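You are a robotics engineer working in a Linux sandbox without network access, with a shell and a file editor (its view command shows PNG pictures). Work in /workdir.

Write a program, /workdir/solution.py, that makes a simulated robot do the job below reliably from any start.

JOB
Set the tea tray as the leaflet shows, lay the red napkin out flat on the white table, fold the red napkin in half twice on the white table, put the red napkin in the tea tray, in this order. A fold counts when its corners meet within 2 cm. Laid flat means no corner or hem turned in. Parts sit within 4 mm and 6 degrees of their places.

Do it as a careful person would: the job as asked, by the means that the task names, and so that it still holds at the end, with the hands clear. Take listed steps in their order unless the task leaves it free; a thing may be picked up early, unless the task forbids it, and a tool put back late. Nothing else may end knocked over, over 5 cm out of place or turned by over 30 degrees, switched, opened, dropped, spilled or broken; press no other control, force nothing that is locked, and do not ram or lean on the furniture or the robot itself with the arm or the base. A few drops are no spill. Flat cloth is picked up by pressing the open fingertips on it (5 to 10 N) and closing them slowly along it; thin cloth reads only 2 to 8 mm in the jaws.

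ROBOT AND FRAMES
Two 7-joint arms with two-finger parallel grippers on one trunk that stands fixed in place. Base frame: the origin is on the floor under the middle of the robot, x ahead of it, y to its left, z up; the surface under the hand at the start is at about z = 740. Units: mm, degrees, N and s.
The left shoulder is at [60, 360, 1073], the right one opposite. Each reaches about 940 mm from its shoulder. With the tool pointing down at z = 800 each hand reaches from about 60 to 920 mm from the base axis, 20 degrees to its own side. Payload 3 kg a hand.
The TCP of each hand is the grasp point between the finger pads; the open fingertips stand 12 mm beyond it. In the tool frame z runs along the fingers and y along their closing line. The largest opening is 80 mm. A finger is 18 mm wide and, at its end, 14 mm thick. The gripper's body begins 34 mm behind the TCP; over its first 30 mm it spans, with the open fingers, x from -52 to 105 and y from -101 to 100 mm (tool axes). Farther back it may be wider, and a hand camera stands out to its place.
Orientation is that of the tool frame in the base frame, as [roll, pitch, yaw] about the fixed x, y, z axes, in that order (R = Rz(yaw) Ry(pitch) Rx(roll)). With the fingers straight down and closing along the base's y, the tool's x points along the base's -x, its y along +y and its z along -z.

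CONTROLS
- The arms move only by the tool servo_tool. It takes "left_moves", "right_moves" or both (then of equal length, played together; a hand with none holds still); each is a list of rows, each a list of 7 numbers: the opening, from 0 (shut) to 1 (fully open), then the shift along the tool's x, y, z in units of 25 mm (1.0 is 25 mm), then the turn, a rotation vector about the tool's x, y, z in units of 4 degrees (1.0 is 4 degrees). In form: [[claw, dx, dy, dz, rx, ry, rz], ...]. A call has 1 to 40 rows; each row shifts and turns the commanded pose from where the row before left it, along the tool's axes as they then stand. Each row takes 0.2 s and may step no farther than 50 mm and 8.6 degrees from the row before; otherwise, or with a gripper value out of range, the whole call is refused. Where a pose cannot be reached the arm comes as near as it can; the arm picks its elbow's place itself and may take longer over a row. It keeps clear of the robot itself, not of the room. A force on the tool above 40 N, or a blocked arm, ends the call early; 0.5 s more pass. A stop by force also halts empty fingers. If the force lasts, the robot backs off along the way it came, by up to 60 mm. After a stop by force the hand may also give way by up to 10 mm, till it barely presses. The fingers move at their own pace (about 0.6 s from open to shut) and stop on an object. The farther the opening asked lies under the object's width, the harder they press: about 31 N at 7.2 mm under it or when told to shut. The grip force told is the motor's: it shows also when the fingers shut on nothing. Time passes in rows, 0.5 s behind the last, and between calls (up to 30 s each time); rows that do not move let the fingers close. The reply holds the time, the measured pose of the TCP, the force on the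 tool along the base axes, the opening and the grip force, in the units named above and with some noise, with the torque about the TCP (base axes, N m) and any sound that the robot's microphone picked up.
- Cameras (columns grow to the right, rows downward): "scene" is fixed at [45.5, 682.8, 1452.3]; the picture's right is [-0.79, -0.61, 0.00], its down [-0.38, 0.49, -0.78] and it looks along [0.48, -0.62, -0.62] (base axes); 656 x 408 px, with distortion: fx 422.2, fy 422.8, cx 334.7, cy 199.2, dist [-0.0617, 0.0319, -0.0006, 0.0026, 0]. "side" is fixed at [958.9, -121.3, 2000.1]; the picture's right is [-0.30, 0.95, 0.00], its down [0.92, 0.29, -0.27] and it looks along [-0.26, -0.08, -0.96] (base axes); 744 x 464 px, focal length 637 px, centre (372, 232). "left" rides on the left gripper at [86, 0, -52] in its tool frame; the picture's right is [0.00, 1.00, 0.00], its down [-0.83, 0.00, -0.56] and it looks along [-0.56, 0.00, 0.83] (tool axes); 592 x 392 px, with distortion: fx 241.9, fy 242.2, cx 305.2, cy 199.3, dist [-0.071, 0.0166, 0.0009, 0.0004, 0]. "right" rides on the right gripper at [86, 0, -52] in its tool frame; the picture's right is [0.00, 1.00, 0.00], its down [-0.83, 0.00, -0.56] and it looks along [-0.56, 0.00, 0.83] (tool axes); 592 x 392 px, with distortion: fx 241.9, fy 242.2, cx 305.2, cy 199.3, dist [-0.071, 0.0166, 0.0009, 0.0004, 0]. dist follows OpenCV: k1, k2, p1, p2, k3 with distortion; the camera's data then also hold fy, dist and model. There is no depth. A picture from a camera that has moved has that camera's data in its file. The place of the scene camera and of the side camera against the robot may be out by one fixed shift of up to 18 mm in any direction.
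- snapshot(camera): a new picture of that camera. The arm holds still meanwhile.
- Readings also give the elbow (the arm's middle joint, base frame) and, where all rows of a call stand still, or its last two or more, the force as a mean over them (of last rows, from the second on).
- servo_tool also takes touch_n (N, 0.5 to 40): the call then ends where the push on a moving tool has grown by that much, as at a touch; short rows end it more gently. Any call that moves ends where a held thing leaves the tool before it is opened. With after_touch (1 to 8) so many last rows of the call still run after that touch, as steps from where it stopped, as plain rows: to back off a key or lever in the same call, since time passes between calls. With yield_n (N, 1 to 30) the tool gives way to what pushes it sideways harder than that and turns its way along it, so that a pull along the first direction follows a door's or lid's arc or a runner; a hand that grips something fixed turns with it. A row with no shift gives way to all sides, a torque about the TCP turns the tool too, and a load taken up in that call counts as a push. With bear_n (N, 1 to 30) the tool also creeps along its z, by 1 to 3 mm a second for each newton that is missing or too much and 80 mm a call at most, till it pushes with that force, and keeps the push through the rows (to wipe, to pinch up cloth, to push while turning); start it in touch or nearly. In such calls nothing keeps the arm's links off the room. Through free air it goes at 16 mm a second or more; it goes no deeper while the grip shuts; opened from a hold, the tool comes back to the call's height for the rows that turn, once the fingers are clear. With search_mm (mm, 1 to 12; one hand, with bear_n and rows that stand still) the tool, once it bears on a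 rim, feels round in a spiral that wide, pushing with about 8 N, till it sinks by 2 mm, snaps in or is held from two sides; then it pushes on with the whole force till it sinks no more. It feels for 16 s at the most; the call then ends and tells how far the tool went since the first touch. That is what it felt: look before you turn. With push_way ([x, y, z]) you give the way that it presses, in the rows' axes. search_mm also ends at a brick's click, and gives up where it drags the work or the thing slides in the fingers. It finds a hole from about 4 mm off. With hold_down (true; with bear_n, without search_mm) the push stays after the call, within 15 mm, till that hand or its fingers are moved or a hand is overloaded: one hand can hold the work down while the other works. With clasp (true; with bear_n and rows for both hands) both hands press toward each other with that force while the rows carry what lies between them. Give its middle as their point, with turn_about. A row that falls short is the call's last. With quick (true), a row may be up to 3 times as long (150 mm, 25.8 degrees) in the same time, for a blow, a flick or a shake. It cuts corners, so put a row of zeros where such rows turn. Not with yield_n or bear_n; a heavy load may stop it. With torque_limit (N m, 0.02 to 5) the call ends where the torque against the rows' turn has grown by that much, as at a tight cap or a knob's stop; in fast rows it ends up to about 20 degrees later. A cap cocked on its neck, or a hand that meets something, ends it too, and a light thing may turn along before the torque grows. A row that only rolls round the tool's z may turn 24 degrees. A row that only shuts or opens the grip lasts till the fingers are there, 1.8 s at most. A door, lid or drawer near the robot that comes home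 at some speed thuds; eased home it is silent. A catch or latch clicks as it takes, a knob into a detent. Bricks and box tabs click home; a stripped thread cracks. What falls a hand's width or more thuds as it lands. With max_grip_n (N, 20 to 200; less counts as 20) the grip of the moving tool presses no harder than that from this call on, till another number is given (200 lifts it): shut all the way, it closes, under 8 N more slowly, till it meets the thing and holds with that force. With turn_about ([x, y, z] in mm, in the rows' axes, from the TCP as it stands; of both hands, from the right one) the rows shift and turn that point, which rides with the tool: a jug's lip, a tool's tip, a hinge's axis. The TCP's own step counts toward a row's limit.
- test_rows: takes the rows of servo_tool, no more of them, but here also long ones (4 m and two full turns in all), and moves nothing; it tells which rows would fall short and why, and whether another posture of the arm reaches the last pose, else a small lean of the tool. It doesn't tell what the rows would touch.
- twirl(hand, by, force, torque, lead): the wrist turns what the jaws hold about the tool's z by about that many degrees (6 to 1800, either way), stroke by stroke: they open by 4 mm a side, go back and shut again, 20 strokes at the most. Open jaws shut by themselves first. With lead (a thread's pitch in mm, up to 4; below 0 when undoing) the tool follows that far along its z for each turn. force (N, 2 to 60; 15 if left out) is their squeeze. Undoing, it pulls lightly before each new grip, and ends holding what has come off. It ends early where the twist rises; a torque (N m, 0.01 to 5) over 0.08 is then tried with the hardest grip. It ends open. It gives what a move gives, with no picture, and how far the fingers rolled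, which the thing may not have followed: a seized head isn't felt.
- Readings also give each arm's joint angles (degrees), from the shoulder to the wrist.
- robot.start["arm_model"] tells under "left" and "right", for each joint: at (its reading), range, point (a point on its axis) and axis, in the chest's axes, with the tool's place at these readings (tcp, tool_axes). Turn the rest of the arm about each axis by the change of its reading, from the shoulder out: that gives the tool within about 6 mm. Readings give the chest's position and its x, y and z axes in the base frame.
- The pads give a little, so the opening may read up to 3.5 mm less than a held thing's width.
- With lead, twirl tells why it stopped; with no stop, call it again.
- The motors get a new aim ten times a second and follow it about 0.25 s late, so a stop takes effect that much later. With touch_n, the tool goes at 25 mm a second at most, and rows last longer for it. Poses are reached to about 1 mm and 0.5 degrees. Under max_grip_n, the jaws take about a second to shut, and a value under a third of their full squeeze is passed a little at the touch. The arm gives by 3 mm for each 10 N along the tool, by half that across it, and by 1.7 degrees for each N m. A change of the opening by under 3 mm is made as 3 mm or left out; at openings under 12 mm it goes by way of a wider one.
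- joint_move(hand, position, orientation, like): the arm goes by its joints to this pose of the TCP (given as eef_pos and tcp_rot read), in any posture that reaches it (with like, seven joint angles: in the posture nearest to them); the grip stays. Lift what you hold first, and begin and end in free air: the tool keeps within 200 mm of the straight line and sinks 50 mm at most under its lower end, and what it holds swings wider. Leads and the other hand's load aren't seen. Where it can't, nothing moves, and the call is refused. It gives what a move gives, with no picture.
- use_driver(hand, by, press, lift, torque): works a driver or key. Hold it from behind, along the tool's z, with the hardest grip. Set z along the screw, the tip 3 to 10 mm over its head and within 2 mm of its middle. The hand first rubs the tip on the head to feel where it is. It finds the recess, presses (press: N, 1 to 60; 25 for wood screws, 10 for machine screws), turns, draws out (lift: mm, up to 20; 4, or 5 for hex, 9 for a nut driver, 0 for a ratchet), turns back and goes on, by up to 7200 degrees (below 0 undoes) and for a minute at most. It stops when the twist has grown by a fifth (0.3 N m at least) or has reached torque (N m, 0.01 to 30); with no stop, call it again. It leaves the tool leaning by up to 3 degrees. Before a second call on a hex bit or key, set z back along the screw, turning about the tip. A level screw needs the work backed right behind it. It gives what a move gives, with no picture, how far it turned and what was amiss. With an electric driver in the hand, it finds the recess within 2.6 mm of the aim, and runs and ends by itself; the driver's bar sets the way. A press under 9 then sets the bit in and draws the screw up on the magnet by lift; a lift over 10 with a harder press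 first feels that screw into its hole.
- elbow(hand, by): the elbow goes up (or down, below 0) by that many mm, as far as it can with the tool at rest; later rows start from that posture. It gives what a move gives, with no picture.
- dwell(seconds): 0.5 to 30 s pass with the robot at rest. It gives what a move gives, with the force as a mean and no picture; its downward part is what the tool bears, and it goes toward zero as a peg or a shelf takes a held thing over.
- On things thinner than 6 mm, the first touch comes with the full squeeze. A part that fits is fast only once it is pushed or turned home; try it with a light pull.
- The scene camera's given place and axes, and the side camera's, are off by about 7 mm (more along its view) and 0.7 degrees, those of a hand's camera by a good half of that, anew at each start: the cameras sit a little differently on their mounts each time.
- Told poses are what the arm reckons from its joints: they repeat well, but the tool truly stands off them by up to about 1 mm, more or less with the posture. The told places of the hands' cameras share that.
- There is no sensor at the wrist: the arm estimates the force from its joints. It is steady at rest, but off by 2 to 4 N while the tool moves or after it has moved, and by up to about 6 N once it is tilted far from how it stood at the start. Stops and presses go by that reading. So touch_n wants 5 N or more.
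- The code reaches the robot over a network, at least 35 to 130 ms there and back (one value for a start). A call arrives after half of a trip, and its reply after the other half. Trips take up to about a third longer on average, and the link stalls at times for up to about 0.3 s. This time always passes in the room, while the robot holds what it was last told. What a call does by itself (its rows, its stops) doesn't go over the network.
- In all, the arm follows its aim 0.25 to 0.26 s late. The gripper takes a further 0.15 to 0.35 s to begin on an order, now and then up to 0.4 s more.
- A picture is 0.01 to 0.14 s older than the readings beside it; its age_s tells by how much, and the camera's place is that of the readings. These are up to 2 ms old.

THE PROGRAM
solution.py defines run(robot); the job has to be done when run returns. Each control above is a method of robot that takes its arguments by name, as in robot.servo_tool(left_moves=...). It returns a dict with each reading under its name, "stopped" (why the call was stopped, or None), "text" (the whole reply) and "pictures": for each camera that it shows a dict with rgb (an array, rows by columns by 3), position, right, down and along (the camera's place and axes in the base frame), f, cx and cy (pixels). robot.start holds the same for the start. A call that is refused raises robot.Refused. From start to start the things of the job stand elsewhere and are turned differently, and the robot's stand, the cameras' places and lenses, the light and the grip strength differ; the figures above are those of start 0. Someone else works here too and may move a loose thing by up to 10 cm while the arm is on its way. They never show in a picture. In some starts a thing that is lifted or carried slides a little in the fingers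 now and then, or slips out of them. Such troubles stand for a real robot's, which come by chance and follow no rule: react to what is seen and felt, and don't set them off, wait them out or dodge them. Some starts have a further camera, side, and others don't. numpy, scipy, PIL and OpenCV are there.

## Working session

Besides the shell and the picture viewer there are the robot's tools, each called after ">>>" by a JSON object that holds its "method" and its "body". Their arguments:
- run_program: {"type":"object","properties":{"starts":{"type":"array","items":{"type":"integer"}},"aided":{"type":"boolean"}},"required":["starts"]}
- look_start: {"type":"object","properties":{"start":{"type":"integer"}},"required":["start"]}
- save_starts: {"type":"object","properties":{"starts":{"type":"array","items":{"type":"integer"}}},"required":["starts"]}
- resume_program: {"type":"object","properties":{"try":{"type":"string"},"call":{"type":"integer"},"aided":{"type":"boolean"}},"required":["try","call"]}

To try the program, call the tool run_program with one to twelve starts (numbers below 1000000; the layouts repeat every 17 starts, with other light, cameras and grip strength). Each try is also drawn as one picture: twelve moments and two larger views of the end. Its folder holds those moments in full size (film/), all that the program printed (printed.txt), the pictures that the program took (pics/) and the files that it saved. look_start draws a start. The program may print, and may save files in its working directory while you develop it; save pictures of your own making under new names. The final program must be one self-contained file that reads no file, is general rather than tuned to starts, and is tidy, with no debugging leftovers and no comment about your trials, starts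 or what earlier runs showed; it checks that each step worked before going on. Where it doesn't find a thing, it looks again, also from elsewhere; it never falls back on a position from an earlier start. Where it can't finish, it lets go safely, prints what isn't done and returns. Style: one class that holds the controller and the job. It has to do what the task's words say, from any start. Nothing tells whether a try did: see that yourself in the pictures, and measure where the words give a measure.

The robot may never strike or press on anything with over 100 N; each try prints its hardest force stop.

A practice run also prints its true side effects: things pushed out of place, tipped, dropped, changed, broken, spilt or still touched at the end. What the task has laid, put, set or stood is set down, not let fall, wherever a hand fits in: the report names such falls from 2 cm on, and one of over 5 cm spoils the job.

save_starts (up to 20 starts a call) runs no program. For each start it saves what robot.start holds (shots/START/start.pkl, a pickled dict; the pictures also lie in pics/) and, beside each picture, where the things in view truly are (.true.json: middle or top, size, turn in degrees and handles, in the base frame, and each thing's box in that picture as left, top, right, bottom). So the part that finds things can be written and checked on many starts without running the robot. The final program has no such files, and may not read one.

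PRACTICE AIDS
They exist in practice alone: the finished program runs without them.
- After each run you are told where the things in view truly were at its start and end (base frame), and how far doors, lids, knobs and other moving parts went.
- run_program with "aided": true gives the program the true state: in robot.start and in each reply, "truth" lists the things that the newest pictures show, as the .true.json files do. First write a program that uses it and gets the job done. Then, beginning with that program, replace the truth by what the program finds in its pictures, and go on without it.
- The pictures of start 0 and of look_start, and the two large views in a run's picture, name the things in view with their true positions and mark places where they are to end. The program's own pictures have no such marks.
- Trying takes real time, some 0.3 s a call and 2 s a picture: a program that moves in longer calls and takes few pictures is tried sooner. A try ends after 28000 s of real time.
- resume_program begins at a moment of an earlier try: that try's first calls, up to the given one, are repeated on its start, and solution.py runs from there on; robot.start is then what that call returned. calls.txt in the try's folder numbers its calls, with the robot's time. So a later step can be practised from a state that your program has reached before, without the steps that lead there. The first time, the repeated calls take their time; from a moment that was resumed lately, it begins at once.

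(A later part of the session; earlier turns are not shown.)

```bash
cd /workdir && cat src/d_parts.py src/d_set.py
```

```text
    # ------------------------------------------------------ seeing the parts

    def silhouette(self, view, name, foot):
        """Points on the outline of an upright part, from its foot, and the outward direction at each."""
        radii, heights = np.array(PARTS[name]["profile"], float).T
        levels = np.union1d(heights, np.arange(0, heights[-1], 4.0))
        radii = np.interp(levels, heights, radii)
        angles = np.radians(np.arange(0, 360, 4.0))
        outward = np.tile(np.stack([np.cos(angles), np.sin(angles), 0 * angles], axis=1), (len(levels), 1))
        points = outward * np.repeat(radii, len(angles))[:, None]
        points[:, 2] = np.repeat(levels, len(angles))
        rays = self.camera(view)[0] - foot - points
        slopes = rays[:, :2] / rays[:, 2:]
        passing = points[:, None, :2] + slopes[:, None] * (levels - points[:, 2:])[..., None]
        free = (np.linalg.norm(passing, axis=2) - radii).min(axis=1) > -0.1
        points, outward = points[free], outward[free]
        apart = np.unique(np.round(self.project(view, points + foot) / 2), axis=0, return_index=True)[1]
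        return points[apart], outward[apart]

    def likeness(self, view, name):
        """How well each pixel matches a part's colour: 1 fully, 0 not, -1 like a rival part."""
        warm, yellow = view["warm"], view["yellow"]
        blue = np.clip((-warm - yellow - 0.1) / 0.2, 0, 1)
        ochre = np.clip((yellow - 1.8 * warm) / 0.1, 0, 1) * (warm > 0.06) * (yellow > 0.2)
        if name == "tea glass":
            return np.clip((yellow - warm - 0.05) / 0.12, 0, 1) * (warm < 0.08) * (yellow > 0)
        if name == "tea infuser":
            grey = (np.abs(warm) < 0.15) & (np.abs(yellow - 0.1) < 0.25)
            light = view["rgb"].mean(axis=2)
            return np.clip((0.6 - light) / 0.35, 0, 1) * grey - np.maximum(blue, ochre) * (light > 0.2)
        return ochre if name == "milk jug" else blue

    def ground(self, point):
        """Height of the surface at a place, or None off the table's open part."""
        local = axes(self.tray[2]) @ (point[:2] - self.tray[:2])
        if point[0] < self.near_edge or local[0] > TRAY_HALF[0] + 10 or point[1] < self.wall:
            return None
        return TRAY_FLOOR if np.all(np.abs(local) < TRAY_HALF) else TABLE

    def own_colour(self, view, name):
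        """The likeness to a part with the other parts blanked out."""
        colour = np.float32(self.likeness(view, name))
        for other, foot in self.feet.items():
            if other != name and (foot - view["place"]) @ view["axes"][2] > 80:
                outline = self.project(view, foot + self.silhouette(view, other, foot)[0])
                cv2.fillConvexPoly(colour, cv2.convexHull(np.int32(outline.round())), 0.0)
        return colour

    def spot_part(self, view, name, around, reach):
        """Scores and feet of the places within reach at which the part's colour fills its outline best."""
        colour, (top_radius, height) = self.own_colour(view, name), PARTS[name]["profile"][-1]
        shifts = np.stack(np.meshgrid(*[np.arange(-18, 19, 3.0)] * 2, [0.0]), axis=-1).reshape(-1, 1, 3)
        span = np.arange(-39 * (reach // 39), reach + 1, 39.0)
        spots = []
        for place in np.stack(np.meshgrid(around[0] + span, around[1] + span), axis=-1).reshape(-1, 2):
            if self.ground(place) is None:
                continue
            cell = at(place, self.ground(place))
            if np.sum(self.sample(view, colour, cell + 2 * shifts + [0, 0, height / 2]) > 0.5) < 3:
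                continue
            points, outward = self.silhouette(view, name, cell)
            wall, beside, mouth = (
                self.sample(view, colour, cell + shifts + offsets)
                for offsets in (points - 1.7 * outward, points + 3.5 * outward,
                                outward * top_radius * 0.6 + [0, 0, height]))
            wall, mouth = np.nan_to_num(wall).mean(axis=1), np.nan_to_num(mouth, nan=0.3).mean(axis=1)
            score = wall - 0.6 * mouth if name in ("sugar pot", "milk jug") else (wall + mouth) / 2
            score = score - np.nan_to_num(beside, nan=0.2).clip(0, 1).mean(axis=1)
            spots.append((score.max(), cell + shifts[score.argmax(), 0]))
        return sorted(spots, key=lambda spot: -spot[0])[:3]

    def fit_part(self, view, name, foot):
        """Fit an upright part's outline to the picture; gives its foot and the share that fits."""
        fit = np.append(foot[:2], 0.0)
        for reach in (6, 3, 2):
            points, outward = self.silhouette(view, name, at(fit, foot[2]))
            pixels, across, sharpness = self.edges(
                view, PARTS[name]["tint"], at(fit, foot[2]) + points, outward, reach)
            weight = np.clip(sharpness / 0.03, 0, 1)

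            def misses(values):
                uv = self.project(view, at(values, foot[2]) + points + values[2] * outward)
                return np.append(np.sum((uv - pixels) * across, axis=1) * weight, 1.5 * values[2])

            fit = least_squares(misses, fit, loss="cauchy", f_scale=reach / 4).x
        fitting = (np.abs(misses(fit)[:-1]) < weight) & (weight > 0.3)
        shown = self.in_sight(view, pixels).sum()
        return at(fit, foot[2]), fitting.sum() / max(shown, 0.7 * len(points))

    def find_part(self, views, name, around, reach):
        """The foot of a part that stands upright within reach of a place, or None."""
        best, found = 0.15, None
        last_seen = [(0.5, self.feet[name])] if name in self.feet else []
        for view in views:
            for score, foot in self.spot_part(view, name, around, reach) + last_seen:
                if score > best:
                    foot, share = self.fit_part(view, name, foot)
                    if share > 0.3 and score * share > best:
                        best, found = score * share, foot
        return found

    def spot_patch(self, view, name):
        """Middle of the strongest patch of a part's colour and size below the camera, or None."""
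        y = view["place"][1]
        box = (self.near_edge + 15, self.tray[0] + TRAY_HALF[0], max(y - 220, self.wall + 15), y + 220)
        colour = np.nan_to_num(self.plan(view, self.own_colour(view, name), box, LYING, 3.0))
        patch = cv2.GaussianBlur(colour, (0, 0), 6) - cv2.GaussianBlur(colour, (0, 0), 16)
        middle = np.array(np.unravel_index(patch.argmax(), patch.shape)) * 3.0 + box[::2]
        return middle if patch.max() > 0.06 else None

    def lying_outline(self, view, name, middle, yaw):
        """Points on the outline of a part that lies with its mouth toward yaw, and the outward directions."""
        radii, heights = np.array(PARTS[name]["profile"], float).T
        half, axis = heights[-1] / 2, unit(at(axes(yaw)[0], (radii[-1] - radii[0]) / heights[-1]))
        sight = self.camera(view)[0] - middle
        aside, outline = unit(np.cross(axis, sight)), []
        for sign, radius in ((-1, radii[0]), (1, radii[-1])):
            bulge = np.cross(aside, axis) * np.sign(half - sign * axis @ sight)
            outline += [((level - half) * axis + sign * np.interp(level, heights, radii) * aside, sign * aside)
                        for level in np.arange(2, 2 * half, 4.0)]
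            outline += [(sign * half * axis + radius * (np.sin(a) * aside + np.cos(a) * bulge), sign * axis)
                        for a in np.linspace(-0.8, 0.8, 10)]
        points, outward = np.swapaxes(outline, 0, 1)
        return middle + points, outward

    def fit_lying(self, views, name, around):
        """Middle and yaw of a lying outline near a place that has sharp edges in all views, or None."""
        best = (-1.0, around, 0.0)
        images = [np.log(cv2.GaussianBlur(view["rgb"], (0, 0), 0.7) + 0.1) for view in views]
        for step, spins in ((2.5, range(0, 360, 10)), (0.7, range(-8, 9, 2))):
            shifts = np.stack(np.meshgrid(*[np.arange(-18, 19) * step] * 2, [0.0]), axis=-1).reshape(-1, 1, 3)
            middle = at(best[1], (self.ground(best[1]) or TABLE) + LYING - TABLE)
            for yaw in best[2] + np.array(spins):
                score = 0
                for view, image in zip(views, images):
                    points, outward = self.lying_outline(view, name, middle, yaw)
                    inside, outside, near, far = (self.sample(view, image, points + shifts + k * outward)
                                                  for k in (-1.5, 1.5, 3, 6))
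                    sharp = np.abs(inside - outside).max(axis=2) - 1.5 * np.abs(near - far).max(axis=2)
                    score = score + np.nan_to_num(sharp / 0.08).clip(-1, 1).mean(axis=1) / len(views)
                if score.max() > best[0]:
                    best = (score.max(), middle + shifts[score.argmax(), 0], yaw)
        self.score = best[0]
        return best[1:] if best[0] > 0.38 else None

    def note_parts(self, views, near_only=False):
        """Note where the loose parts stand in these views; gives the names of those that show."""
        shown = []
        for name in ("milk jug", "sugar pot", "sugar pot lid", "tea glass", "tea infuser"):
            if name not in self.done and (name in self.feet or not near_only):
                around, reach = (self.feet[name], 160) if near_only else (self.tray, 520)
                foot = self.find_part(views, name, around, reach)
                if foot is not None:
                    self.feet[name] = foot
                    shown.append(name)
        return shown

    def search_part(self, name):
        """Look over the table, first where the hand is, until a part shows; one that lies is stood up."""
        self.feet.pop(name, None)
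        here = axes(self.tray[2]) @ (self.off_wall(self.position("right")) - self.tray[:2])
        for offset in (here, (-130, -140), (-130, 120), (-190, -260), (-190, 0), (-130, 260), (0, -280),
                       (0, -130), (0, 100)):
            view = self.look_from("right", offset, 240, 0, 20)
            self.follow_tray(view)
            patch = None if name == "sugar pot lid" else self.spot_patch(view, name)
            if (patch is not None and self.stand_up(name, patch)) or name in self.note_parts([view]):
                return
        raise RuntimeError(f"the {name} cannot be found")

    def off_wall(self, place):
        """The nearest place over which the hand can turn without meeting the wall."""
        return np.array([place[0], max(place[1], self.wall + 130)])

    def see_lying(self, name, around):
        """Look from three sides; gives the middle and yaw of the part if it lies there, else None."""
        views = []
        for yaw in (-85, 85, 0):
            self.fly("right", at(self.off_wall(around), TABLE + 150), tool(yaw), 1.0, clear=TABLE + 150)
            views.append(self.look("right"))
        return self.fit_lying(views, name, around)

    # ------------------------------------------------------ setting the tray

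    def seat(self, name):
        """Where a part's foot belongs: in its ring, or on the part that already stands there."""
        ring = PARTS[name]["ring"]
        return at(self.on_tray([ring, RING_ROW]) + self.off_ring.get(ring, 0.0), TABLE + PARTS[name]["seat"])

    def clearance(self, name, position, orientation):
        """Least distance from the open right hand to the wall, the tray's rim and the other parts."""
        angles = np.radians(np.arange(0, 360, 20))
        circle = np.stack([np.cos(angles), np.sin(angles), 0 * angles], axis=1)
        points = [[position[0] + x, self.wall, position[2] + 60] for x in range(-150, 151, 15)]
        points += list(self.tray_rim(self.tray)[0] - [0, 0, 3])
        for other, foot in self.feet.items():
            if other != name:
                for radius, height in PARTS[other]["profile"]:
                    points += list(foot + circle * radius + [0, 0, height])
        local = ((np.array(points) - position) @ orientation)[:, None]
        half = min(PARTS[name]["width"] + 30, 80) / 2 + 20
        boxes = np.array([BODY_BOX, [(-11, -half, -34), (11, half, 12)]], float)
        outside = np.maximum(boxes[:, 0] - local, local - boxes[:, 1])
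        return (np.linalg.norm(outside.clip(0), axis=2) + outside.max(axis=2).clip(max=0)).min()

    def room(self, name, position, yaw, tilt):
        """How well a pose suits the right hand: its clearance, less any strain on the arm."""
        pose = tool(yaw, tilt)
        strain = max(self.strain("right", position + [0, 0, up], pose) for up in (0, 60))
        twist = max(0, abs(wrap(yaw, 360)) - 120)
        return min(self.clearance(name, position, pose), 14) - strain / 2 - 3 * twist

    def grip_angles(self, name, failed):
        """The yaw and tilt at which the hand reaches a part and has room, away from yaws that failed."""
        usual, position = PARTS[name]["tilt"], self.feet[name] + [0, 0, PARTS[name]["grip"]]

        def worth(angles):
            return (self.room(name, position, *angles)
                    - 12 * sum(abs(wrap(angles[0] - yaw, 180)) < 25 for yaw in failed)
                    - abs(angles[0]) / 20 - (angles[1] != usual) * (6 + angles[1] / 5))

        return max(((yaw, tilt) for yaw in range(-120, 121, 15) for tilt in (usual, 14, 25)), key=worth)

    def hover(self, name, failed):
        """Bring the open hand over a part, looking and following until it stands right below."""
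        part = PARTS[name]
        for attempt in range(7):
            if name not in self.feet:
                self.search_part(name)
            foot, angles = self.feet[name], self.grip_angles(name, failed)
            self.fly("right", foot + [0, 0, max(part["profile"][-1][1] + 45, 105)], tool(*angles),
                     min(1.0, (part["width"] + 30) / 80), clear=TABLE + 150)
            if name not in self.note_parts([self.look("right")], near_only=True):
                del self.feet[name]
                failed = failed + [angles[0]]
            elif np.linalg.norm(self.feet[name] - foot) < 12:
                return angles
        raise RuntimeError(f"the {name} does not show clearly")

    def holds(self, name):
        return abs(self.opening("right") - PARTS[name]["width"] + 1) < 6

    def release(self, name):
        """Open the right hand and lift it clear of the parts."""
        self.held = None
        self.go("right", (None, None, min(1.0, (PARTS[name]["width"] + 24) / 80)), (None, None, None),
                (at(self.position("right"), TABLE + 160), None, None), least=[2, 2, 4], step=30)

    def take(self, name, pose):
        """Grip the part that stands below the hand; True if the jaws hold it."""
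        grip = self.feet[name] + [0, 0, PARTS[name]["grip"] + 9 * max(pose[2, 0], 0)]
        above = self.feet[name] + [0, 0, PARTS[name]["profile"][-1][1] + 20]
        if (self.go("right", (at(grip, self.position("right")[2]), None, None), (above, pose, None), rest=0)
                and self.go("right", (grip, pose, None), step=5, touch_n=8)
                and self.reached("right", grip, pose)):
            self.go("right", (None, None, 0.0), rest=1)
            self.held = name
        return self.held is not None and self.holds(name)

    def way_round(self, name, start, goal):
        """A place to pass on the way so that a part carried low keeps off the others, or None."""
        others = np.array([foot[:2] for other, foot in self.feet.items() if other != name]).reshape(-1, 2)
        at_ends = np.linalg.norm(others - np.array([start, goal])[:, None], axis=2).min(axis=0)
        room = np.minimum(80, at_ends - 1)
        share = np.linspace(0, 1, 40)[:, None]
        places = [(start + goal) / 2] + [self.on_tray((x, y)) for x in range(-200, 61, 20)
                                         for y in range(-320, 301, 20)]
        for via in sorted(places, key=lambda p: np.linalg.norm(p - start) + np.linalg.norm(p - goal)):
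            path = np.concatenate([start + share * (via - start), via + share * (goal - via)])
            if np.all(np.linalg.norm(path[:, None] - others, axis=2) > room):
                return via
        return None

    def carry(self, name, goal, pose):
        """Carry the held part low over the table to a place; True if it is still in the hand."""
        start, height = self.position("right")[:2], TABLE + PARTS[name]["lift"] + PARTS[name]["grip"]
        via = self.way_round(name, start, goal)
        if via is None:
            via, height = (start + goal) / 2, height + 80
        self.go("right", (at(start, height), None, None), step=12, rest=0)
        if self.holds(name):
            self.go("right", (at(via, height), pose, None), (at(goal, height), None, None), step=18)
        return self.holds(name)

    def lower(self, name, foot):
        """Lower the held part until it rests; gives how far it stays above the foot's height."""
        rest = foot + [0, 0, PARTS[name]["grip"]]
        self.go("right", (rest - [0, 0, 4], None, None), step=4, touch_n=6)
        self.feet[name] = foot
        return self.position("right")[2] - rest[2]

    def ease_in(self, name):
        """Lower the held part at its place, feeling round if it stops high; gives how high it stays."""
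        for shift in ((0, 0), (2.5, 0), (-2.5, 0), (0, 2.5), (0, -2.5), (0, 0)):
            foot, here = self.seat(name) + at(shift, 0), self.position("right")
            level = foot[2] + PARTS[name]["grip"] + 11
            if here[2] < level:
                self.go("right", (at(here, level), None, None), (at(foot, level), None, None), step=5)
            high = self.lower(name, foot)
            if not 4.5 < high < 12:
                break
        return high

    def put_in(self, name):
        """Bring the held part in from the side and lower it; gives how high it stays, or None."""
        part = PARTS[name]
        pose, entry = tool(self.tray[2], part["tilt"]), TABLE + part["entry"] + part["grip"]
        beside = self.on_tray([part["ring"] - 20, RING_ROW + 95])
        if not self.carry(name, beside, pose):
            return None
        self.follow_tray(self.look("right"))
        way = [(at(beside, entry), None, None), (at(self.seat(name), entry), pose, None)]
        if self.go("right", *way, step=15) and self.holds(name):
            high = self.ease_in(name)
            if -3 < high < 12:
                return high
        self.go("right", (at(self.position("right"), entry), None, None), way[0], step=15)
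        return None

    def free_place(self, name):
        """A place on the tray's floor that is well away from the other parts."""
        others = [foot for other, foot in self.feet.items() if other != name]
        places = [at(self.on_tray((x, y)), TRAY_FLOOR) for y in (90, 50, 10) for x in (-30, 30, -70)]
        return max(places, key=lambda p: min([150] + [np.linalg.norm(foot - p) for foot in others]))

    def set_aside(self, name, tilt):
        """Stand the held part on the tray, where it can be gripped anew."""
        place = self.free_place(name)
        if self.carry(name, place[:2], tool(0, tilt)):
            self.lower(name, place)

    def bring_down(self, place, pose):
        """Take the held part over the others to a place and lower it there until it rests."""
        self.fly("right", at(place, TABLE + 135), tool(), clear=TABLE + 135, step=25)
        if self.fly("right", place + [0, 0, 20], pose, clear=TABLE + 135, step=15):
            self.go("right", (place - [0, 0, 10], None, None), step=4, touch_n=6)

    def stand_up(self, name, around):
        """If a part lies on its side near a place, stand it up on the tray; True if it was stood up.

        The hand takes it leaning toward its mouth; where it cannot, it first lays it on the tray.
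        """
        top, place = PARTS[name]["profile"][-1][1], self.free_place(name)
        for attempt in range(5):
            lying = self.see_lying(name, around)
            if lying is None:
                break
            around, yaw = lying
            grip = around + at(axes(yaw)[0] * (top / 2 - 8), 6)
            flip, tilt = max(((0, -20), (0, 0), (180, 0), (0, 20), (180, 20)),
                             key=lambda way: self.room(name, grip, yaw + way[0], way[1]) - way[1] / 5)
            if (self.fly("right", grip + [0, 0, 45], tool(yaw + flip, tilt), clear=TABLE + 150)
                    and self.go("right", (grip, None, None), step=5, touch_n=8)):
                self.go("right", (None, None, 0.0), rest=1)
            if self.holds(name) and tilt < 0:
                goal = place + [0, 0, top - 7]
                yaw = max((-90, -120, 120, 90), key=lambda angle: self.room(name, goal, angle, 65))
                self.bring_down(goal, tool(yaw, 65))
                self.release(name)
                self.feet[name] = place
                return True
            if self.holds(name):
                around = place + [0, 0, LYING - TABLE]
                self.bring_down(around + [0, 0, 6], tool(flip / 2, tilt))
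            self.release(name)
        return False

    def settle(self, name, high):
        """Whether a part that was put in is seen to sit; one that is askew is set down anew."""
        for attempt in range(4):
            view = self.look("right")
            self.follow_tray(view)
            foot, share = self.fit_part(view, name, self.seat(name))
            if share < 0.3:
                break
            if high <= 4.5 and np.linalg.norm(foot - self.seat(name)) < 3.5:
                self.off_ring.setdefault(PARTS[name]["ring"], (foot - self.seat(name))[:2])
                return True
            if attempt < 3:
                self.feet[name] = foot
                if self.take(name, tool(self.tray[2], PARTS[name]["tilt"])):
                    high = self.ease_in(name)
                self.release(name)
        return False

    def set_part(self, name):
        """Take a part to its place, again and again until it is seen to sit there."""
        failed = []
        for attempt in range(7):
            yaw, tilt = self.hover(name, failed)
            taken = self.take(name, tool(yaw, tilt))
            failed = [] if taken else failed + [yaw]
            high = self.put_in(name) if taken and tilt == PARTS[name]["tilt"] else None
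            if high is None and self.held and self.holds(name):
                self.set_aside(name, tilt)
            elif high is None:
                del self.feet[name]
            self.release(name)
            if high is not None and self.settle(name, high):
                self.done.append(name)
                return
        raise RuntimeError(f"the {name} does not sit in its place")
```

```bash
cd /workdir && cat src/e_flat.py src/f_fold.py src/g_job.py; diff <(cat src/[a-g]_*.py) <(head -1233 solution.py) | head
```

```text
    # ----------------------------------------------------- seeing the napkin

    def red_outline(self, view, around, z=TABLE + 1, reach=420.0):
        """Outline of the largest red patch on the plane at z, and whether all of it shows."""
        box = (around[0] - reach, around[0] + reach, around[1] - reach, around[1] + reach)
        score = self.plan(view, view["warm"] - 0.8 * view["yellow"], box, z, 1.5)
        red = cv2.morphologyEx((score > 0.27).astype(np.uint8), cv2.MORPH_OPEN, np.ones((3, 3)))
        patches = cv2.findContours(red, cv2.RETR_EXTERNAL, cv2.CHAIN_APPROX_NONE)[0]
        patch = max(patches, key=cv2.contourArea, default=None)
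        if patch is None or cv2.contourArea(patch) < 800:
            return None, False
        cells = patch[:, 0, ::-1]
        unseen = cv2.dilate(np.isnan(score).astype(np.uint8), np.ones((5, 5)), borderValue=1)
        return cells * 1.5 + [box[0], box[2]], not unseen[cells[:, 0], cells[:, 1]].any()

    def shape(self, outline):
        """The rectangle that hugs an outline best, and how far the outline falls back from it."""
        def gaps(yaw):
            local = outline @ axes(yaw).T
            return np.minimum(local - local.min(axis=0), local.max(axis=0) - local).min(axis=1)

        yaw = max(np.arange(-45, 45, 0.5), key=lambda a: np.exp(-gaps(a) / 5).sum())
        local = outline @ axes(yaw).T
        low, high = local.min(axis=0), local.max(axis=0)
        box = np.array([low, [low[0], high[1]], high, [high[0], low[1]]]) @ axes(yaw)
        outward = np.array([[-1, -1], [-1, 1], [1, 1], [1, -1]])
        return {"outline": outline, "yaw": yaw, "centre": box.mean(axis=0), "size": high - low,
                "gaps": gaps(yaw), "corners": outline[np.argmax(local @ outward.T, axis=0)]}

    def see_napkin(self, hand, around, yaw=0.0):
        """Look at the napkin from above, from other places too until all of it shows."""
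        for attempt in range(5):
            self.fly(hand, at(around - 25 * axes(yaw)[0], TABLE + 335 + 25 * attempt), tool(yaw, 10), 1.0)
            outline, whole = self.red_outline(self.look(hand), around)
            if whole:
                return self.shape(outline)
            if outline is None:
                around = around + [(-120, 0), (120, -200), (0, 400), (0, -200), (0, 0)][attempt]
            else:
                around = (outline.min(axis=0) + outline.max(axis=0)) / 2
        raise RuntimeError("the napkin cannot be found")

    # ------------------------------------------------------- laying it flat

    def work_spot(self):
        """Middle of the free part of the table beside the tray."""
        return np.array([self.near_edge + NAPKIN / 2 + 52,
                         (self.tray[1] + TRAY_HALF[1] + self.left_edge) / 2])

    def slide(self, hand, start, goal, spin):
        """Rest the open fingertips on the napkin and slide it over the table."""
        self.fly(hand, at(start, TOUCH + 25), tool(-spin / 2), 0.8)
        self.go(hand, (at(start, TOUCH + 4), None, None), rest=0)
        count = int(max(3, np.linalg.norm(goal - start) / 12, abs(spin) / 4))
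        self.go(hand, (None, None, None), (at(goal, self.position(hand)[2]), tool(spin / 2), None),
                least=[5, count], rest=1, bear_n=5)
        self.go(hand, (at(self.position(hand), TOUCH + 50), None, None), rest=0)

    def turned_in(self, napkin, round_number):
        """The place on the outline where the cloth is turned in most and the way out, or None."""
        outline, gaps = napkin["outline"], gaussian_filter1d(napkin["gaps"], 6, mode="wrap")
        lack = NAPKIN - napkin["size"]
        if gaps.max() > max(20, lack.max() / 2):
            i = int(gaps.argmax())
            along = unit(outline[(i + 20) % len(outline)] - outline[i - 20])
            out = np.array([along[1], -along[0]])
            return outline[i], out * np.sign(out @ (outline[i] - napkin["centre"]))
        if lack.max() < 20:
            return None
        k = int(lack.argmax())
        out = axes(napkin["yaw"])[k] * (1 if round_number // 3 % 2 else -1)
        aside = np.array([out[1], -out[0]]) * (round_number % 3 - 1) * 100
        aim = napkin["centre"] + out * napkin["size"][k] / 2 + aside
        return outline[np.linalg.norm(outline - aim, axis=1).argmin()], out

    def brush(self, spot, out):
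        """Roll a fold outward with the fingertips just above the table."""
        far = np.linalg.norm(spot - SHOULDER["left"]) > 740
        yaw = wrap(heading(out), 180, -20)
        pose = tool(yaw, -12 * np.sign(axes(yaw)[0] @ (spot - SHOULDER["left"])) if far else 0)
        height = TOUCH + (5.5 if far else 4.0)
        start, end = spot - out * 45, spot + out * 20
        self.fly("left", at(start, height + 25), pose, 0.4)
        self.go("left", (at(start, height), None, None), (at(end, height), None, None),
                (at(end + out * 8, height + 40), None, None), step=12, rest=0)

    def lay_flat(self, napkin):
        """Brush out whatever is turned in until the napkin is a full square on the work spot."""
        home = self.work_spot()
        for round_number in range(40):
            fold = self.turned_in(napkin, round_number)
            goal = home - (fold[1] * 20 if fold else 0)
            off = np.linalg.norm(napkin["centre"] - goal)
            if off > (45 if fold else 15) or abs(napkin["yaw"]) > (12 if fold else 4):
                self.slide("left", napkin["centre"], goal, -napkin["yaw"])
            elif fold:
                self.brush(*fold)
            else:
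                self.pat("left", napkin, napkin["corners"], TABLE + 1)
                return napkin
            napkin = self.see_napkin("left", home)
        raise RuntimeError("the napkin does not lie flat")

    def pat(self, hand, napkin, corners, level):
        """Pat those corners that are within reach down to a level, so that none stands up."""
        for corner in corners:
            spot = at(corner + unit(napkin["centre"] - corner) * 10, level)
            for tilt in (0, 12, -12, 25):
                pose = tool(0, tilt)
                low = spot - pose[:, 2] * (TOUCH - TABLE) + [0, 0, abs(tilt) / 6]
                if self.strain(hand, low + [0, 0, 30], pose) == 0:
                    if self.fly(hand, low + [0, 0, 40], pose, 0.0):
                        self.go(hand, (low, None, None), step=10, rest=0, touch_n=8)
                        self.go(hand, (low + [0, 0, 40], None, None), step=10, rest=0)
                    break

    # --------------------------------------------------------------- folding

    def has_cloth(self, hand, least=0.8):
        return least < self.opening(hand) < 18

    def hem_middles(self, napkin):
        """Middles of the left and right hems, from two opposite views in which the camera's errors cancel."""
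        middles, frame = [], axes(napkin["yaw"])
        for yaw in (90, -90):
            seen = self.see_napkin("left", napkin["centre"], yaw)
            for halfway in (seen["corners"][[1, 0]] + seen["corners"][[2, 3]]) / 2:
                local = (seen["outline"] - halfway) @ frame.T
                hem = local[np.all(np.abs(local) < [20, 60], axis=1), 1]
                middles.append(halfway + frame[1] * np.median(hem))
        return np.mean([middles[:2], middles[2:]], axis=0)

    def side_by_side(self, napkin, spots, claw):
        """Bring both hands over two spots on the napkin; gives a function that moves them alike, or None.

        That function takes points, each a shift along the napkin and a height over the table.
        """
        along = axes(napkin["yaw"])[0]
        poses = {"left": tool(napkin["yaw"] - 90), "right": tool(napkin["yaw"] + 90)}

        def both(*points, **options):
            return self.move({hand: [(at(spot + along * shift, TOUCH + height), poses[hand], None)
                                     for shift, height in points]
                              for hand, spot in zip(HANDS, spots)}, **options)

        for attempt in range(2):
            if all(self.fly(hand, at(spot, TOUCH + 35), poses[hand], claw)
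                   for hand, spot in zip(HANDS, spots)):
                return both
            self.park("right")
            self.park("left")
        return None

    def smooth(self, napkin):
        """Draw the napkin a little way by its near or far corners, which pulls any ridge in it flat."""
        near, far, frame = napkin["corners"][[1, 0]], napkin["corners"][[2, 3]], axes(napkin["yaw"])
        sign, corners = (1, far) if napkin["centre"][0] < NEAREST_FOLD else (-1, near)
        pull = sign * (15 + np.clip(NAPKIN - np.min((far - near) @ frame[0]), 0, 30))
        self.park("left")
        both = self.side_by_side(napkin, corners - np.array([[28 * sign, 22], [28 * sign, -22]]) @ frame, 0.0)
        if both:
            both((0, 4), rest=0)
            both((0, 4), (pull, 4), least=5, rest=1, bear_n=5)
            both((pull, 50), rest=0)
            self.park("right")
        return self.see_napkin("left", napkin["centre"] + [15 * sign, 0])

    def first_fold(self, napkin, least):
        """Pinch the middles of two opposite hems, lift, and lay the two halves down together."""
        inward = np.array([[1.5, -9], [1.5, 9]]) @ axes(napkin["yaw"])
        both = self.side_by_side(napkin, self.hem_middles(napkin) + inward, 0.5)
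        if not both:
            raise RuntimeError("the napkin's hems are out of reach")
        both((0, 7.5), rest=0)
        self.move({hand: [(None, None, None), (None, None, 0.0)] for hand in HANDS},
                  least=[7, 6], rest=3, bear_n=7)
        if all([self.has_cloth(hand, least) for hand in HANDS]):
            both((0, 5), (0, 5), (0, 35), least=[1, 2, 4], rest=0)
            hang, ahead = NAPKIN / 2 - 15, max(0.0, NEAREST_FOLD - napkin["centre"][0])
            if both((0, 60), (0, hang + 50), (35 + ahead, hang + 50), (35 + ahead, hang + 25), step=20):
                both((ahead + 20, hang), (ahead - 25, 0.72 * hang), (ahead - 0.8 * hang, 25),
                     (ahead - hang, 8), step=15)
        self.move({hand: [(None, None, 0.4), (None, None, None),
                          (self.position(hand) + [0, 0, 70], None, None)] for hand in HANDS},
                  least=[1, 2, 4], rest=0)

    def pad_pose(self, tip, way, lean, yaw, width=0.0):
        """Pose with the rear fingertip at tip and the hand leaning toward the level direction way."""
        leaning = turn(np.cross([0, 0, 1], at(way, 0)), lean)
        return tip + leaning @ at(way * width / 2, TOUCH - TABLE), leaning @ tool(yaw), width / 80

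    def end_of(self, napkin, sign):
        """Middle of the napkin's far (sign 1) or near (sign -1) end."""
        along, across = frame = axes(napkin["yaw"])
        local = (napkin["outline"] - napkin["centre"]) @ frame.T * [sign, 1]
        hem = local[(local[:, 0] > 0) & (np.abs(local[:, 1]) < 30), 0]
        sides = local[np.abs(local[:, 0] - np.median(hem) + 25) < 15, 1]
        return napkin["centre"] + along * sign * np.median(hem) + across * (sides.min() + sides.max()) / 2

    def near_end(self, strip):
        """Where the middle of the strip's near end would lie if it did not droop over the table's edge."""
        along, seen = axes(strip["yaw"])[0], self.end_of(strip, -1)
        return seen + along * ((self.end_of(strip, 1) - seen) @ along - NAPKIN - 2.5)

    def near_corner(self, napkin):
        return napkin["outline"][napkin["outline"][:, 0].argmin()]

    def hang_over_edge(self, hand, napkin, y, yaw, overhang):
        """Slide the napkin till its near end (at yaw 0) or corner (at yaw 45) is past the table's edge."""
        for attempt in range(7):
            end = self.near_corner(napkin) if yaw else self.near_end(napkin)
            goal = np.array([self.near_edge - overhang + (napkin["centre"] - end)[0], y])
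            spin = wrap(yaw - napkin["yaw"], 90)
            placed = np.all(np.abs(napkin["centre"] - goal) < [3 + attempt / 3, 15])
            if placed and abs(spin) < (4 if yaw else 2.5):
                return napkin
            self.slide(hand, napkin["centre"], goal, spin)
            napkin = self.see_napkin(hand, goal)
        raise RuntimeError("the napkin does not slide to the table's edge")

    def edge_pose(self, hand, y, tip, lean, width=0.0):
        """Pose with the rear fingertip at tip, which is counted ahead and up from the table's edge."""
        return self.pad_pose(np.array([self.near_edge + tip[0], y, TABLE + tip[1]]), np.array([1.0, 0.0]),
                             lean, 90 if hand == "right" else -90, width)

    def scoop(self, hand, y, least):
        """Raise an overhanging end with one pad and shut on it; lets go if the jaws read under least."""
        if not self.fly(hand, *self.edge_pose(hand, y, (-42, 45), -12, 79), clear=TABLE + 130):
            raise RuntimeError("the table's edge is out of reach")
        for ease in (0, 4, 9, 12):      # close to the robot's body the hand has to lean less while it is low
            way = [self.edge_pose(hand, y, (-42, -2), -12, 79),
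                   self.edge_pose(hand, y, (-40, -17), ease / 3 - 22, 79),
                   *[self.edge_pose(hand, y, tip, np.interp(tip[1], [-23, -10], [ease - 32, -32]), 79)
                     for tip in SCOOP[:-1]]]
            if self.in_reach(hand, way):
                break
        if self.go(hand, *way, step=6, rest=1, touch_n=18):
            # The jaws follow two rows late, so each pose is reckoned for the width of two rows before.
            widths, tips = np.linspace(79, 0, 11), np.linspace(*SCOOP[-2:], 13)
            self.go(hand, *[(*self.edge_pose(hand, y, tips[i], -32, widths[max(0, i - 2)])[:2],
                             widths[min(i, 10)] / 80) for i in range(1, 13)], step=6)
            if self.has_cloth(hand, least):
                return True
        self.let_go(hand, y)
        return False

    def let_go(self, hand, y):
        """Open the jaws at the table's edge and draw the pad out from under the cloth."""
        self.go(hand, self.edge_pose(hand, y, (0, 14), -20, 79), self.edge_pose(hand, y, (-20, 4), -16, 79),
                self.edge_pose(hand, y, (-40, 0), -12, 79), self.edge_pose(hand, y, (-40, 45), -12, 79),
                least=[10, 4, 4, 2])

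    def let_down(self, hand, tip, way, yaw):
        """Lean forward, open the front finger away from the held hem so that it sinks flat, and rise."""
        self.go(hand, self.pad_pose(tip + [0, 0, 2], way, 20, yaw), least=6)
        self.go(hand, (None, None, 0.2), rest=4)
        self.go(hand, self.pad_pose(tip + [0, 0, 10], way, 12, yaw, 56), least=6, rest=4)
        self.go(hand, self.pad_pose(tip + [0, 0, 70], way, 0, yaw, 56), least=3, rest=0)

    def far_hem(self, hand, strip):
        """How far the strip's far hem now lies ahead of its place in strip, or NaN if it does not show."""
        far = self.end_of(strip, 1)
        outline = self.red_outline(self.look(hand), far)[0]
        local = np.empty((0, 2)) if outline is None else (outline - far) @ axes(strip["yaw"]).T
        hem = local[(np.abs(local[:, 0] + 12) < 30) & (np.abs(local[:, 1]) < 30), 0]
        return np.median(hem) if len(hem) > 20 else np.nan

    def second_fold(self, hand, strip, least):
        """Take the strip's near end at the table's edge and carry it over onto the far end; True if it held.

        The strip is first drawn taut; two pictures from one place tell how far that shifts the far end.
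        The hand leans back all the way, so that the free corners trail and are not tucked under.
        """
        ahead, yaw, (along, across) = np.array([1.0, 0.0]), 90 if hand == "right" else -90, axes(strip["yaw"])
        far, start = self.end_of(strip, 1), np.array([self.near_edge - 3, self.near_end(strip)[1]])

        def arch(goal, shares):
            heights = TABLE + np.interp(shares, [0, 0.2, 0.65, 1], [16, 65, 65, 24])
            leans = np.interp(shares, [0, 0.15, 0.7, 1], [-20, -25, -25, -14])
            return [self.pad_pose(at(start + (goal - start) * share, z), ahead, lean, yaw)
                    for share, z, lean in zip(shares, heights, leans)]

        rise = arch(far - along * 40, np.linspace(0, 0.6, 10))
        self.fly(hand, *rise[-1])
        before = self.far_hem(hand, strip)
        if not self.scoop(hand, start[1], least):
            return False
        self.go(hand, rise[0], step=4)
        self.go(hand, *rise[1:], step=20)
        drawn = np.nan_to_num(before - self.far_hem(hand, strip), nan=8.5)
        goal = far - along * (drawn + np.interp(drawn, [5, 20], [21, 27])) + across * 3
        self.go(hand, *arch(goal, np.linspace(0.6, 1, 8)[1:]), step=20)
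        self.let_down(hand, at(goal, TABLE + 14), ahead, yaw)
        return True

    def carry_to_tray(self, y, least):
        """Take the folded napkin by its loose corners and lay it down on the free part of the tray."""
        if not self.scoop("right", y, least):
            return False
        start, back = np.array([self.near_edge + 9, y, TABLE + 20]), np.array([-1.0, 0.0])
        way, yaw, hang = unit([-1.0, 1.0]) @ axes(self.tray[2]), 45 + self.tray[2], 195.0
        goal = at(self.on_tray([0, 55]) + way * 78, TRAY_FLOOR + 14)

        def over(behind, above, lean):
            return self.pad_pose(goal + at(-way * behind, above), way, lean, yaw)

        self.go("right", self.pad_pose(start + [30, 0, 70], back, 10, 90),
                self.pad_pose(at(start + [90, 0, 0], TABLE + hang + 55), back, 0, 90),
                over(hang + 15, hang + 30, 0), step=15)
        self.go("right", *[over(behind * hang, above * hang, lean) for behind, above, lean in (
            (1.0, 0.9, 0), (0.75, 0.65, 4), (0.45, 0.37, 8), (0.2, 0.13, 10), (0, 0, 12))], step=12)
        self.let_down("right", goal, way, yaw)
        return True

    # --------------------------------------------------------------- the job

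    def set_tray(self):
        self.survey()
        for name in PARTS:
            self.set_part(name)
        self.park("right")

    def survey_left(self):
        """Set the left camera true and measure the free part of the table with it."""
        view = self.look_from("left", (-90, 400), 335, 0, 15)
        self.calibrate("left", [((-60, 185), 200, 45, 20), ((-40, 190), 170, 90, 20),
                                ((-80, 120), 250, 105, 22)])
        self.left_edge = self.find_edge("left", view, (-100, 300), (0, 1))
        error = self.find_edge("left", view, (-160, 350), (-1, 0)) - self.near_edge
        if abs(error) < 10:
            self.mount["left"][:3] -= view["axes"][:, 0] * error

    def edge_work(self):
        """The hand that reaches the whole strip when it lies at the near edge, and where along the edge."""
        y = self.tray[1] + 285
        if np.linalg.norm([self.near_edge + 297, y] - SHOULDER["right"]) < 760:
            return "right", y
        return "left", max(y, 110.0)

    def lay_out(self):
        self.survey_left()
        self.napkin = self.lay_flat(self.see_napkin("left", self.work_spot()))

    def has_size(self, *size):
        """Whether the napkin was last seen as a neat oblong of about these shares of its side."""
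        excess = np.sort(self.napkin["size"]) - np.multiply(size, NAPKIN)
        return np.all((excess > -12) & (excess < 28)) and self.napkin["gaps"].max() < 24

    def fold_once(self):
        for least in (1.65, 1.55, 0.8, 0.8):
            self.first_fold(self.smooth(self.napkin), least)
            self.park("right")
            self.napkin = self.see_napkin("left", self.work_spot())
            if self.has_size(0.5, 1):
                return
            self.napkin = self.lay_flat(self.napkin)
        raise RuntimeError("the first fold does not take")

    def fold_twice(self):
        hand, y = self.edge_work()
        if hand == "right":
            self.park("left")
        spot = np.array([self.near_edge + NAPKIN / 2 + 25, max(y, self.napkin["centre"][1])])
        self.slide(hand, self.napkin["centre"], spot, 90 - self.napkin["yaw"])
        self.napkin = self.see_napkin(hand, spot)
        for least in (1.95, 1.85, 0.8, 0.8):
            strip = self.hang_over_edge(hand, self.napkin, y, 0, 22)
            carried = self.second_fold(hand, strip, least)
            self.napkin = self.see_napkin(hand, strip["centre"] + [70 * carried, 0])
            if self.napkin["size"][0] < 0.9 * NAPKIN:
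                break
        self.pat(hand, self.napkin, self.napkin["corners"][2:3], TABLE + 5)
        self.napkin = self.see_napkin(hand, self.napkin["centre"])
        if not self.has_size(0.5, 0.5):
            raise RuntimeError("the corners of the second fold do not meet")

    def put_away(self):
        hand, y = self.edge_work()
        spot = np.array([self.near_edge + 125, y + 25])
        self.slide(hand, self.napkin["centre"], spot, 135 - self.napkin["yaw"])
        self.park("left")
        for least in (2.75, 2.4, 0.8, 0.8):
            self.napkin = self.hang_over_edge("right", self.see_napkin("right", spot), y, 45, 29)
            if self.carry_to_tray(self.near_corner(self.napkin)[1], least):
                break
        else:
            raise RuntimeError("the folded napkin cannot be picked up")
        self.napkin = self.see_napkin("right", self.on_tray([-20, 48]))
        self.pat("right", self.napkin, self.napkin["corners"][1:2], TRAY_FLOOR + 4)
        self.napkin = self.see_napkin("right", self.on_tray([-20, 48]))
        inside = np.all(np.abs((self.napkin["outline"] - self.tray[:2]) @ axes(self.tray[2]).T) < TRAY_HALF)
        if not (inside and self.has_size(0.5, 0.5)):
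            raise RuntimeError("the napkin does not lie folded within the tray")

    def check_tray(self):
        """Look once more at the top part in each ring."""
        for name in ("milk jug", "sugar pot lid", "tea infuser"):
            view = self.look_from("right", (PARTS[name]["ring"], RING_ROW), 160, self.tray[2], 0)
            self.follow_tray(view)
            foot, share = self.fit_part(view, name, self.seat(name))
            if share < 0.3 or np.linalg.norm(foot - self.seat(name)) > 4:
                raise RuntimeError(f"the {name} is no longer seen in its place")

    def withdraw(self):
        """Set down whatever a hand still holds and take both hands clear."""
        for hand in HANDS:
            if self.claw[hand] == 0 and self.opening(hand) > 0.8:
                self.go(hand, (at(self.position(hand), TOUCH + 2), None, None), step=5, touch_n=6)
                self.go(hand, (None, None, 1.0), least=4, rest=4)
            self.park(hand)

    def do_job(self):
        steps = (("set the tea tray", self.set_tray), ("lay the napkin flat", self.lay_out),
                 ("fold it once", self.fold_once), ("fold it again", self.fold_twice),
                 ("put it in the tray", self.put_away), ("check the tea set", self.check_tray))
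        for number, (_, step) in enumerate(steps):
            try:
                step()
            except (RuntimeError, ValueError, self.robot.Refused) as trouble:
                print(f"Not done: {', '.join(words for words, _ in steps[number:])}; {trouble}.")
                break
        else:
            print("The tray is set, and the napkin lies folded in it.")
        self.withdraw()


def run(robot):
    TeaJob(robot).do_job()
```

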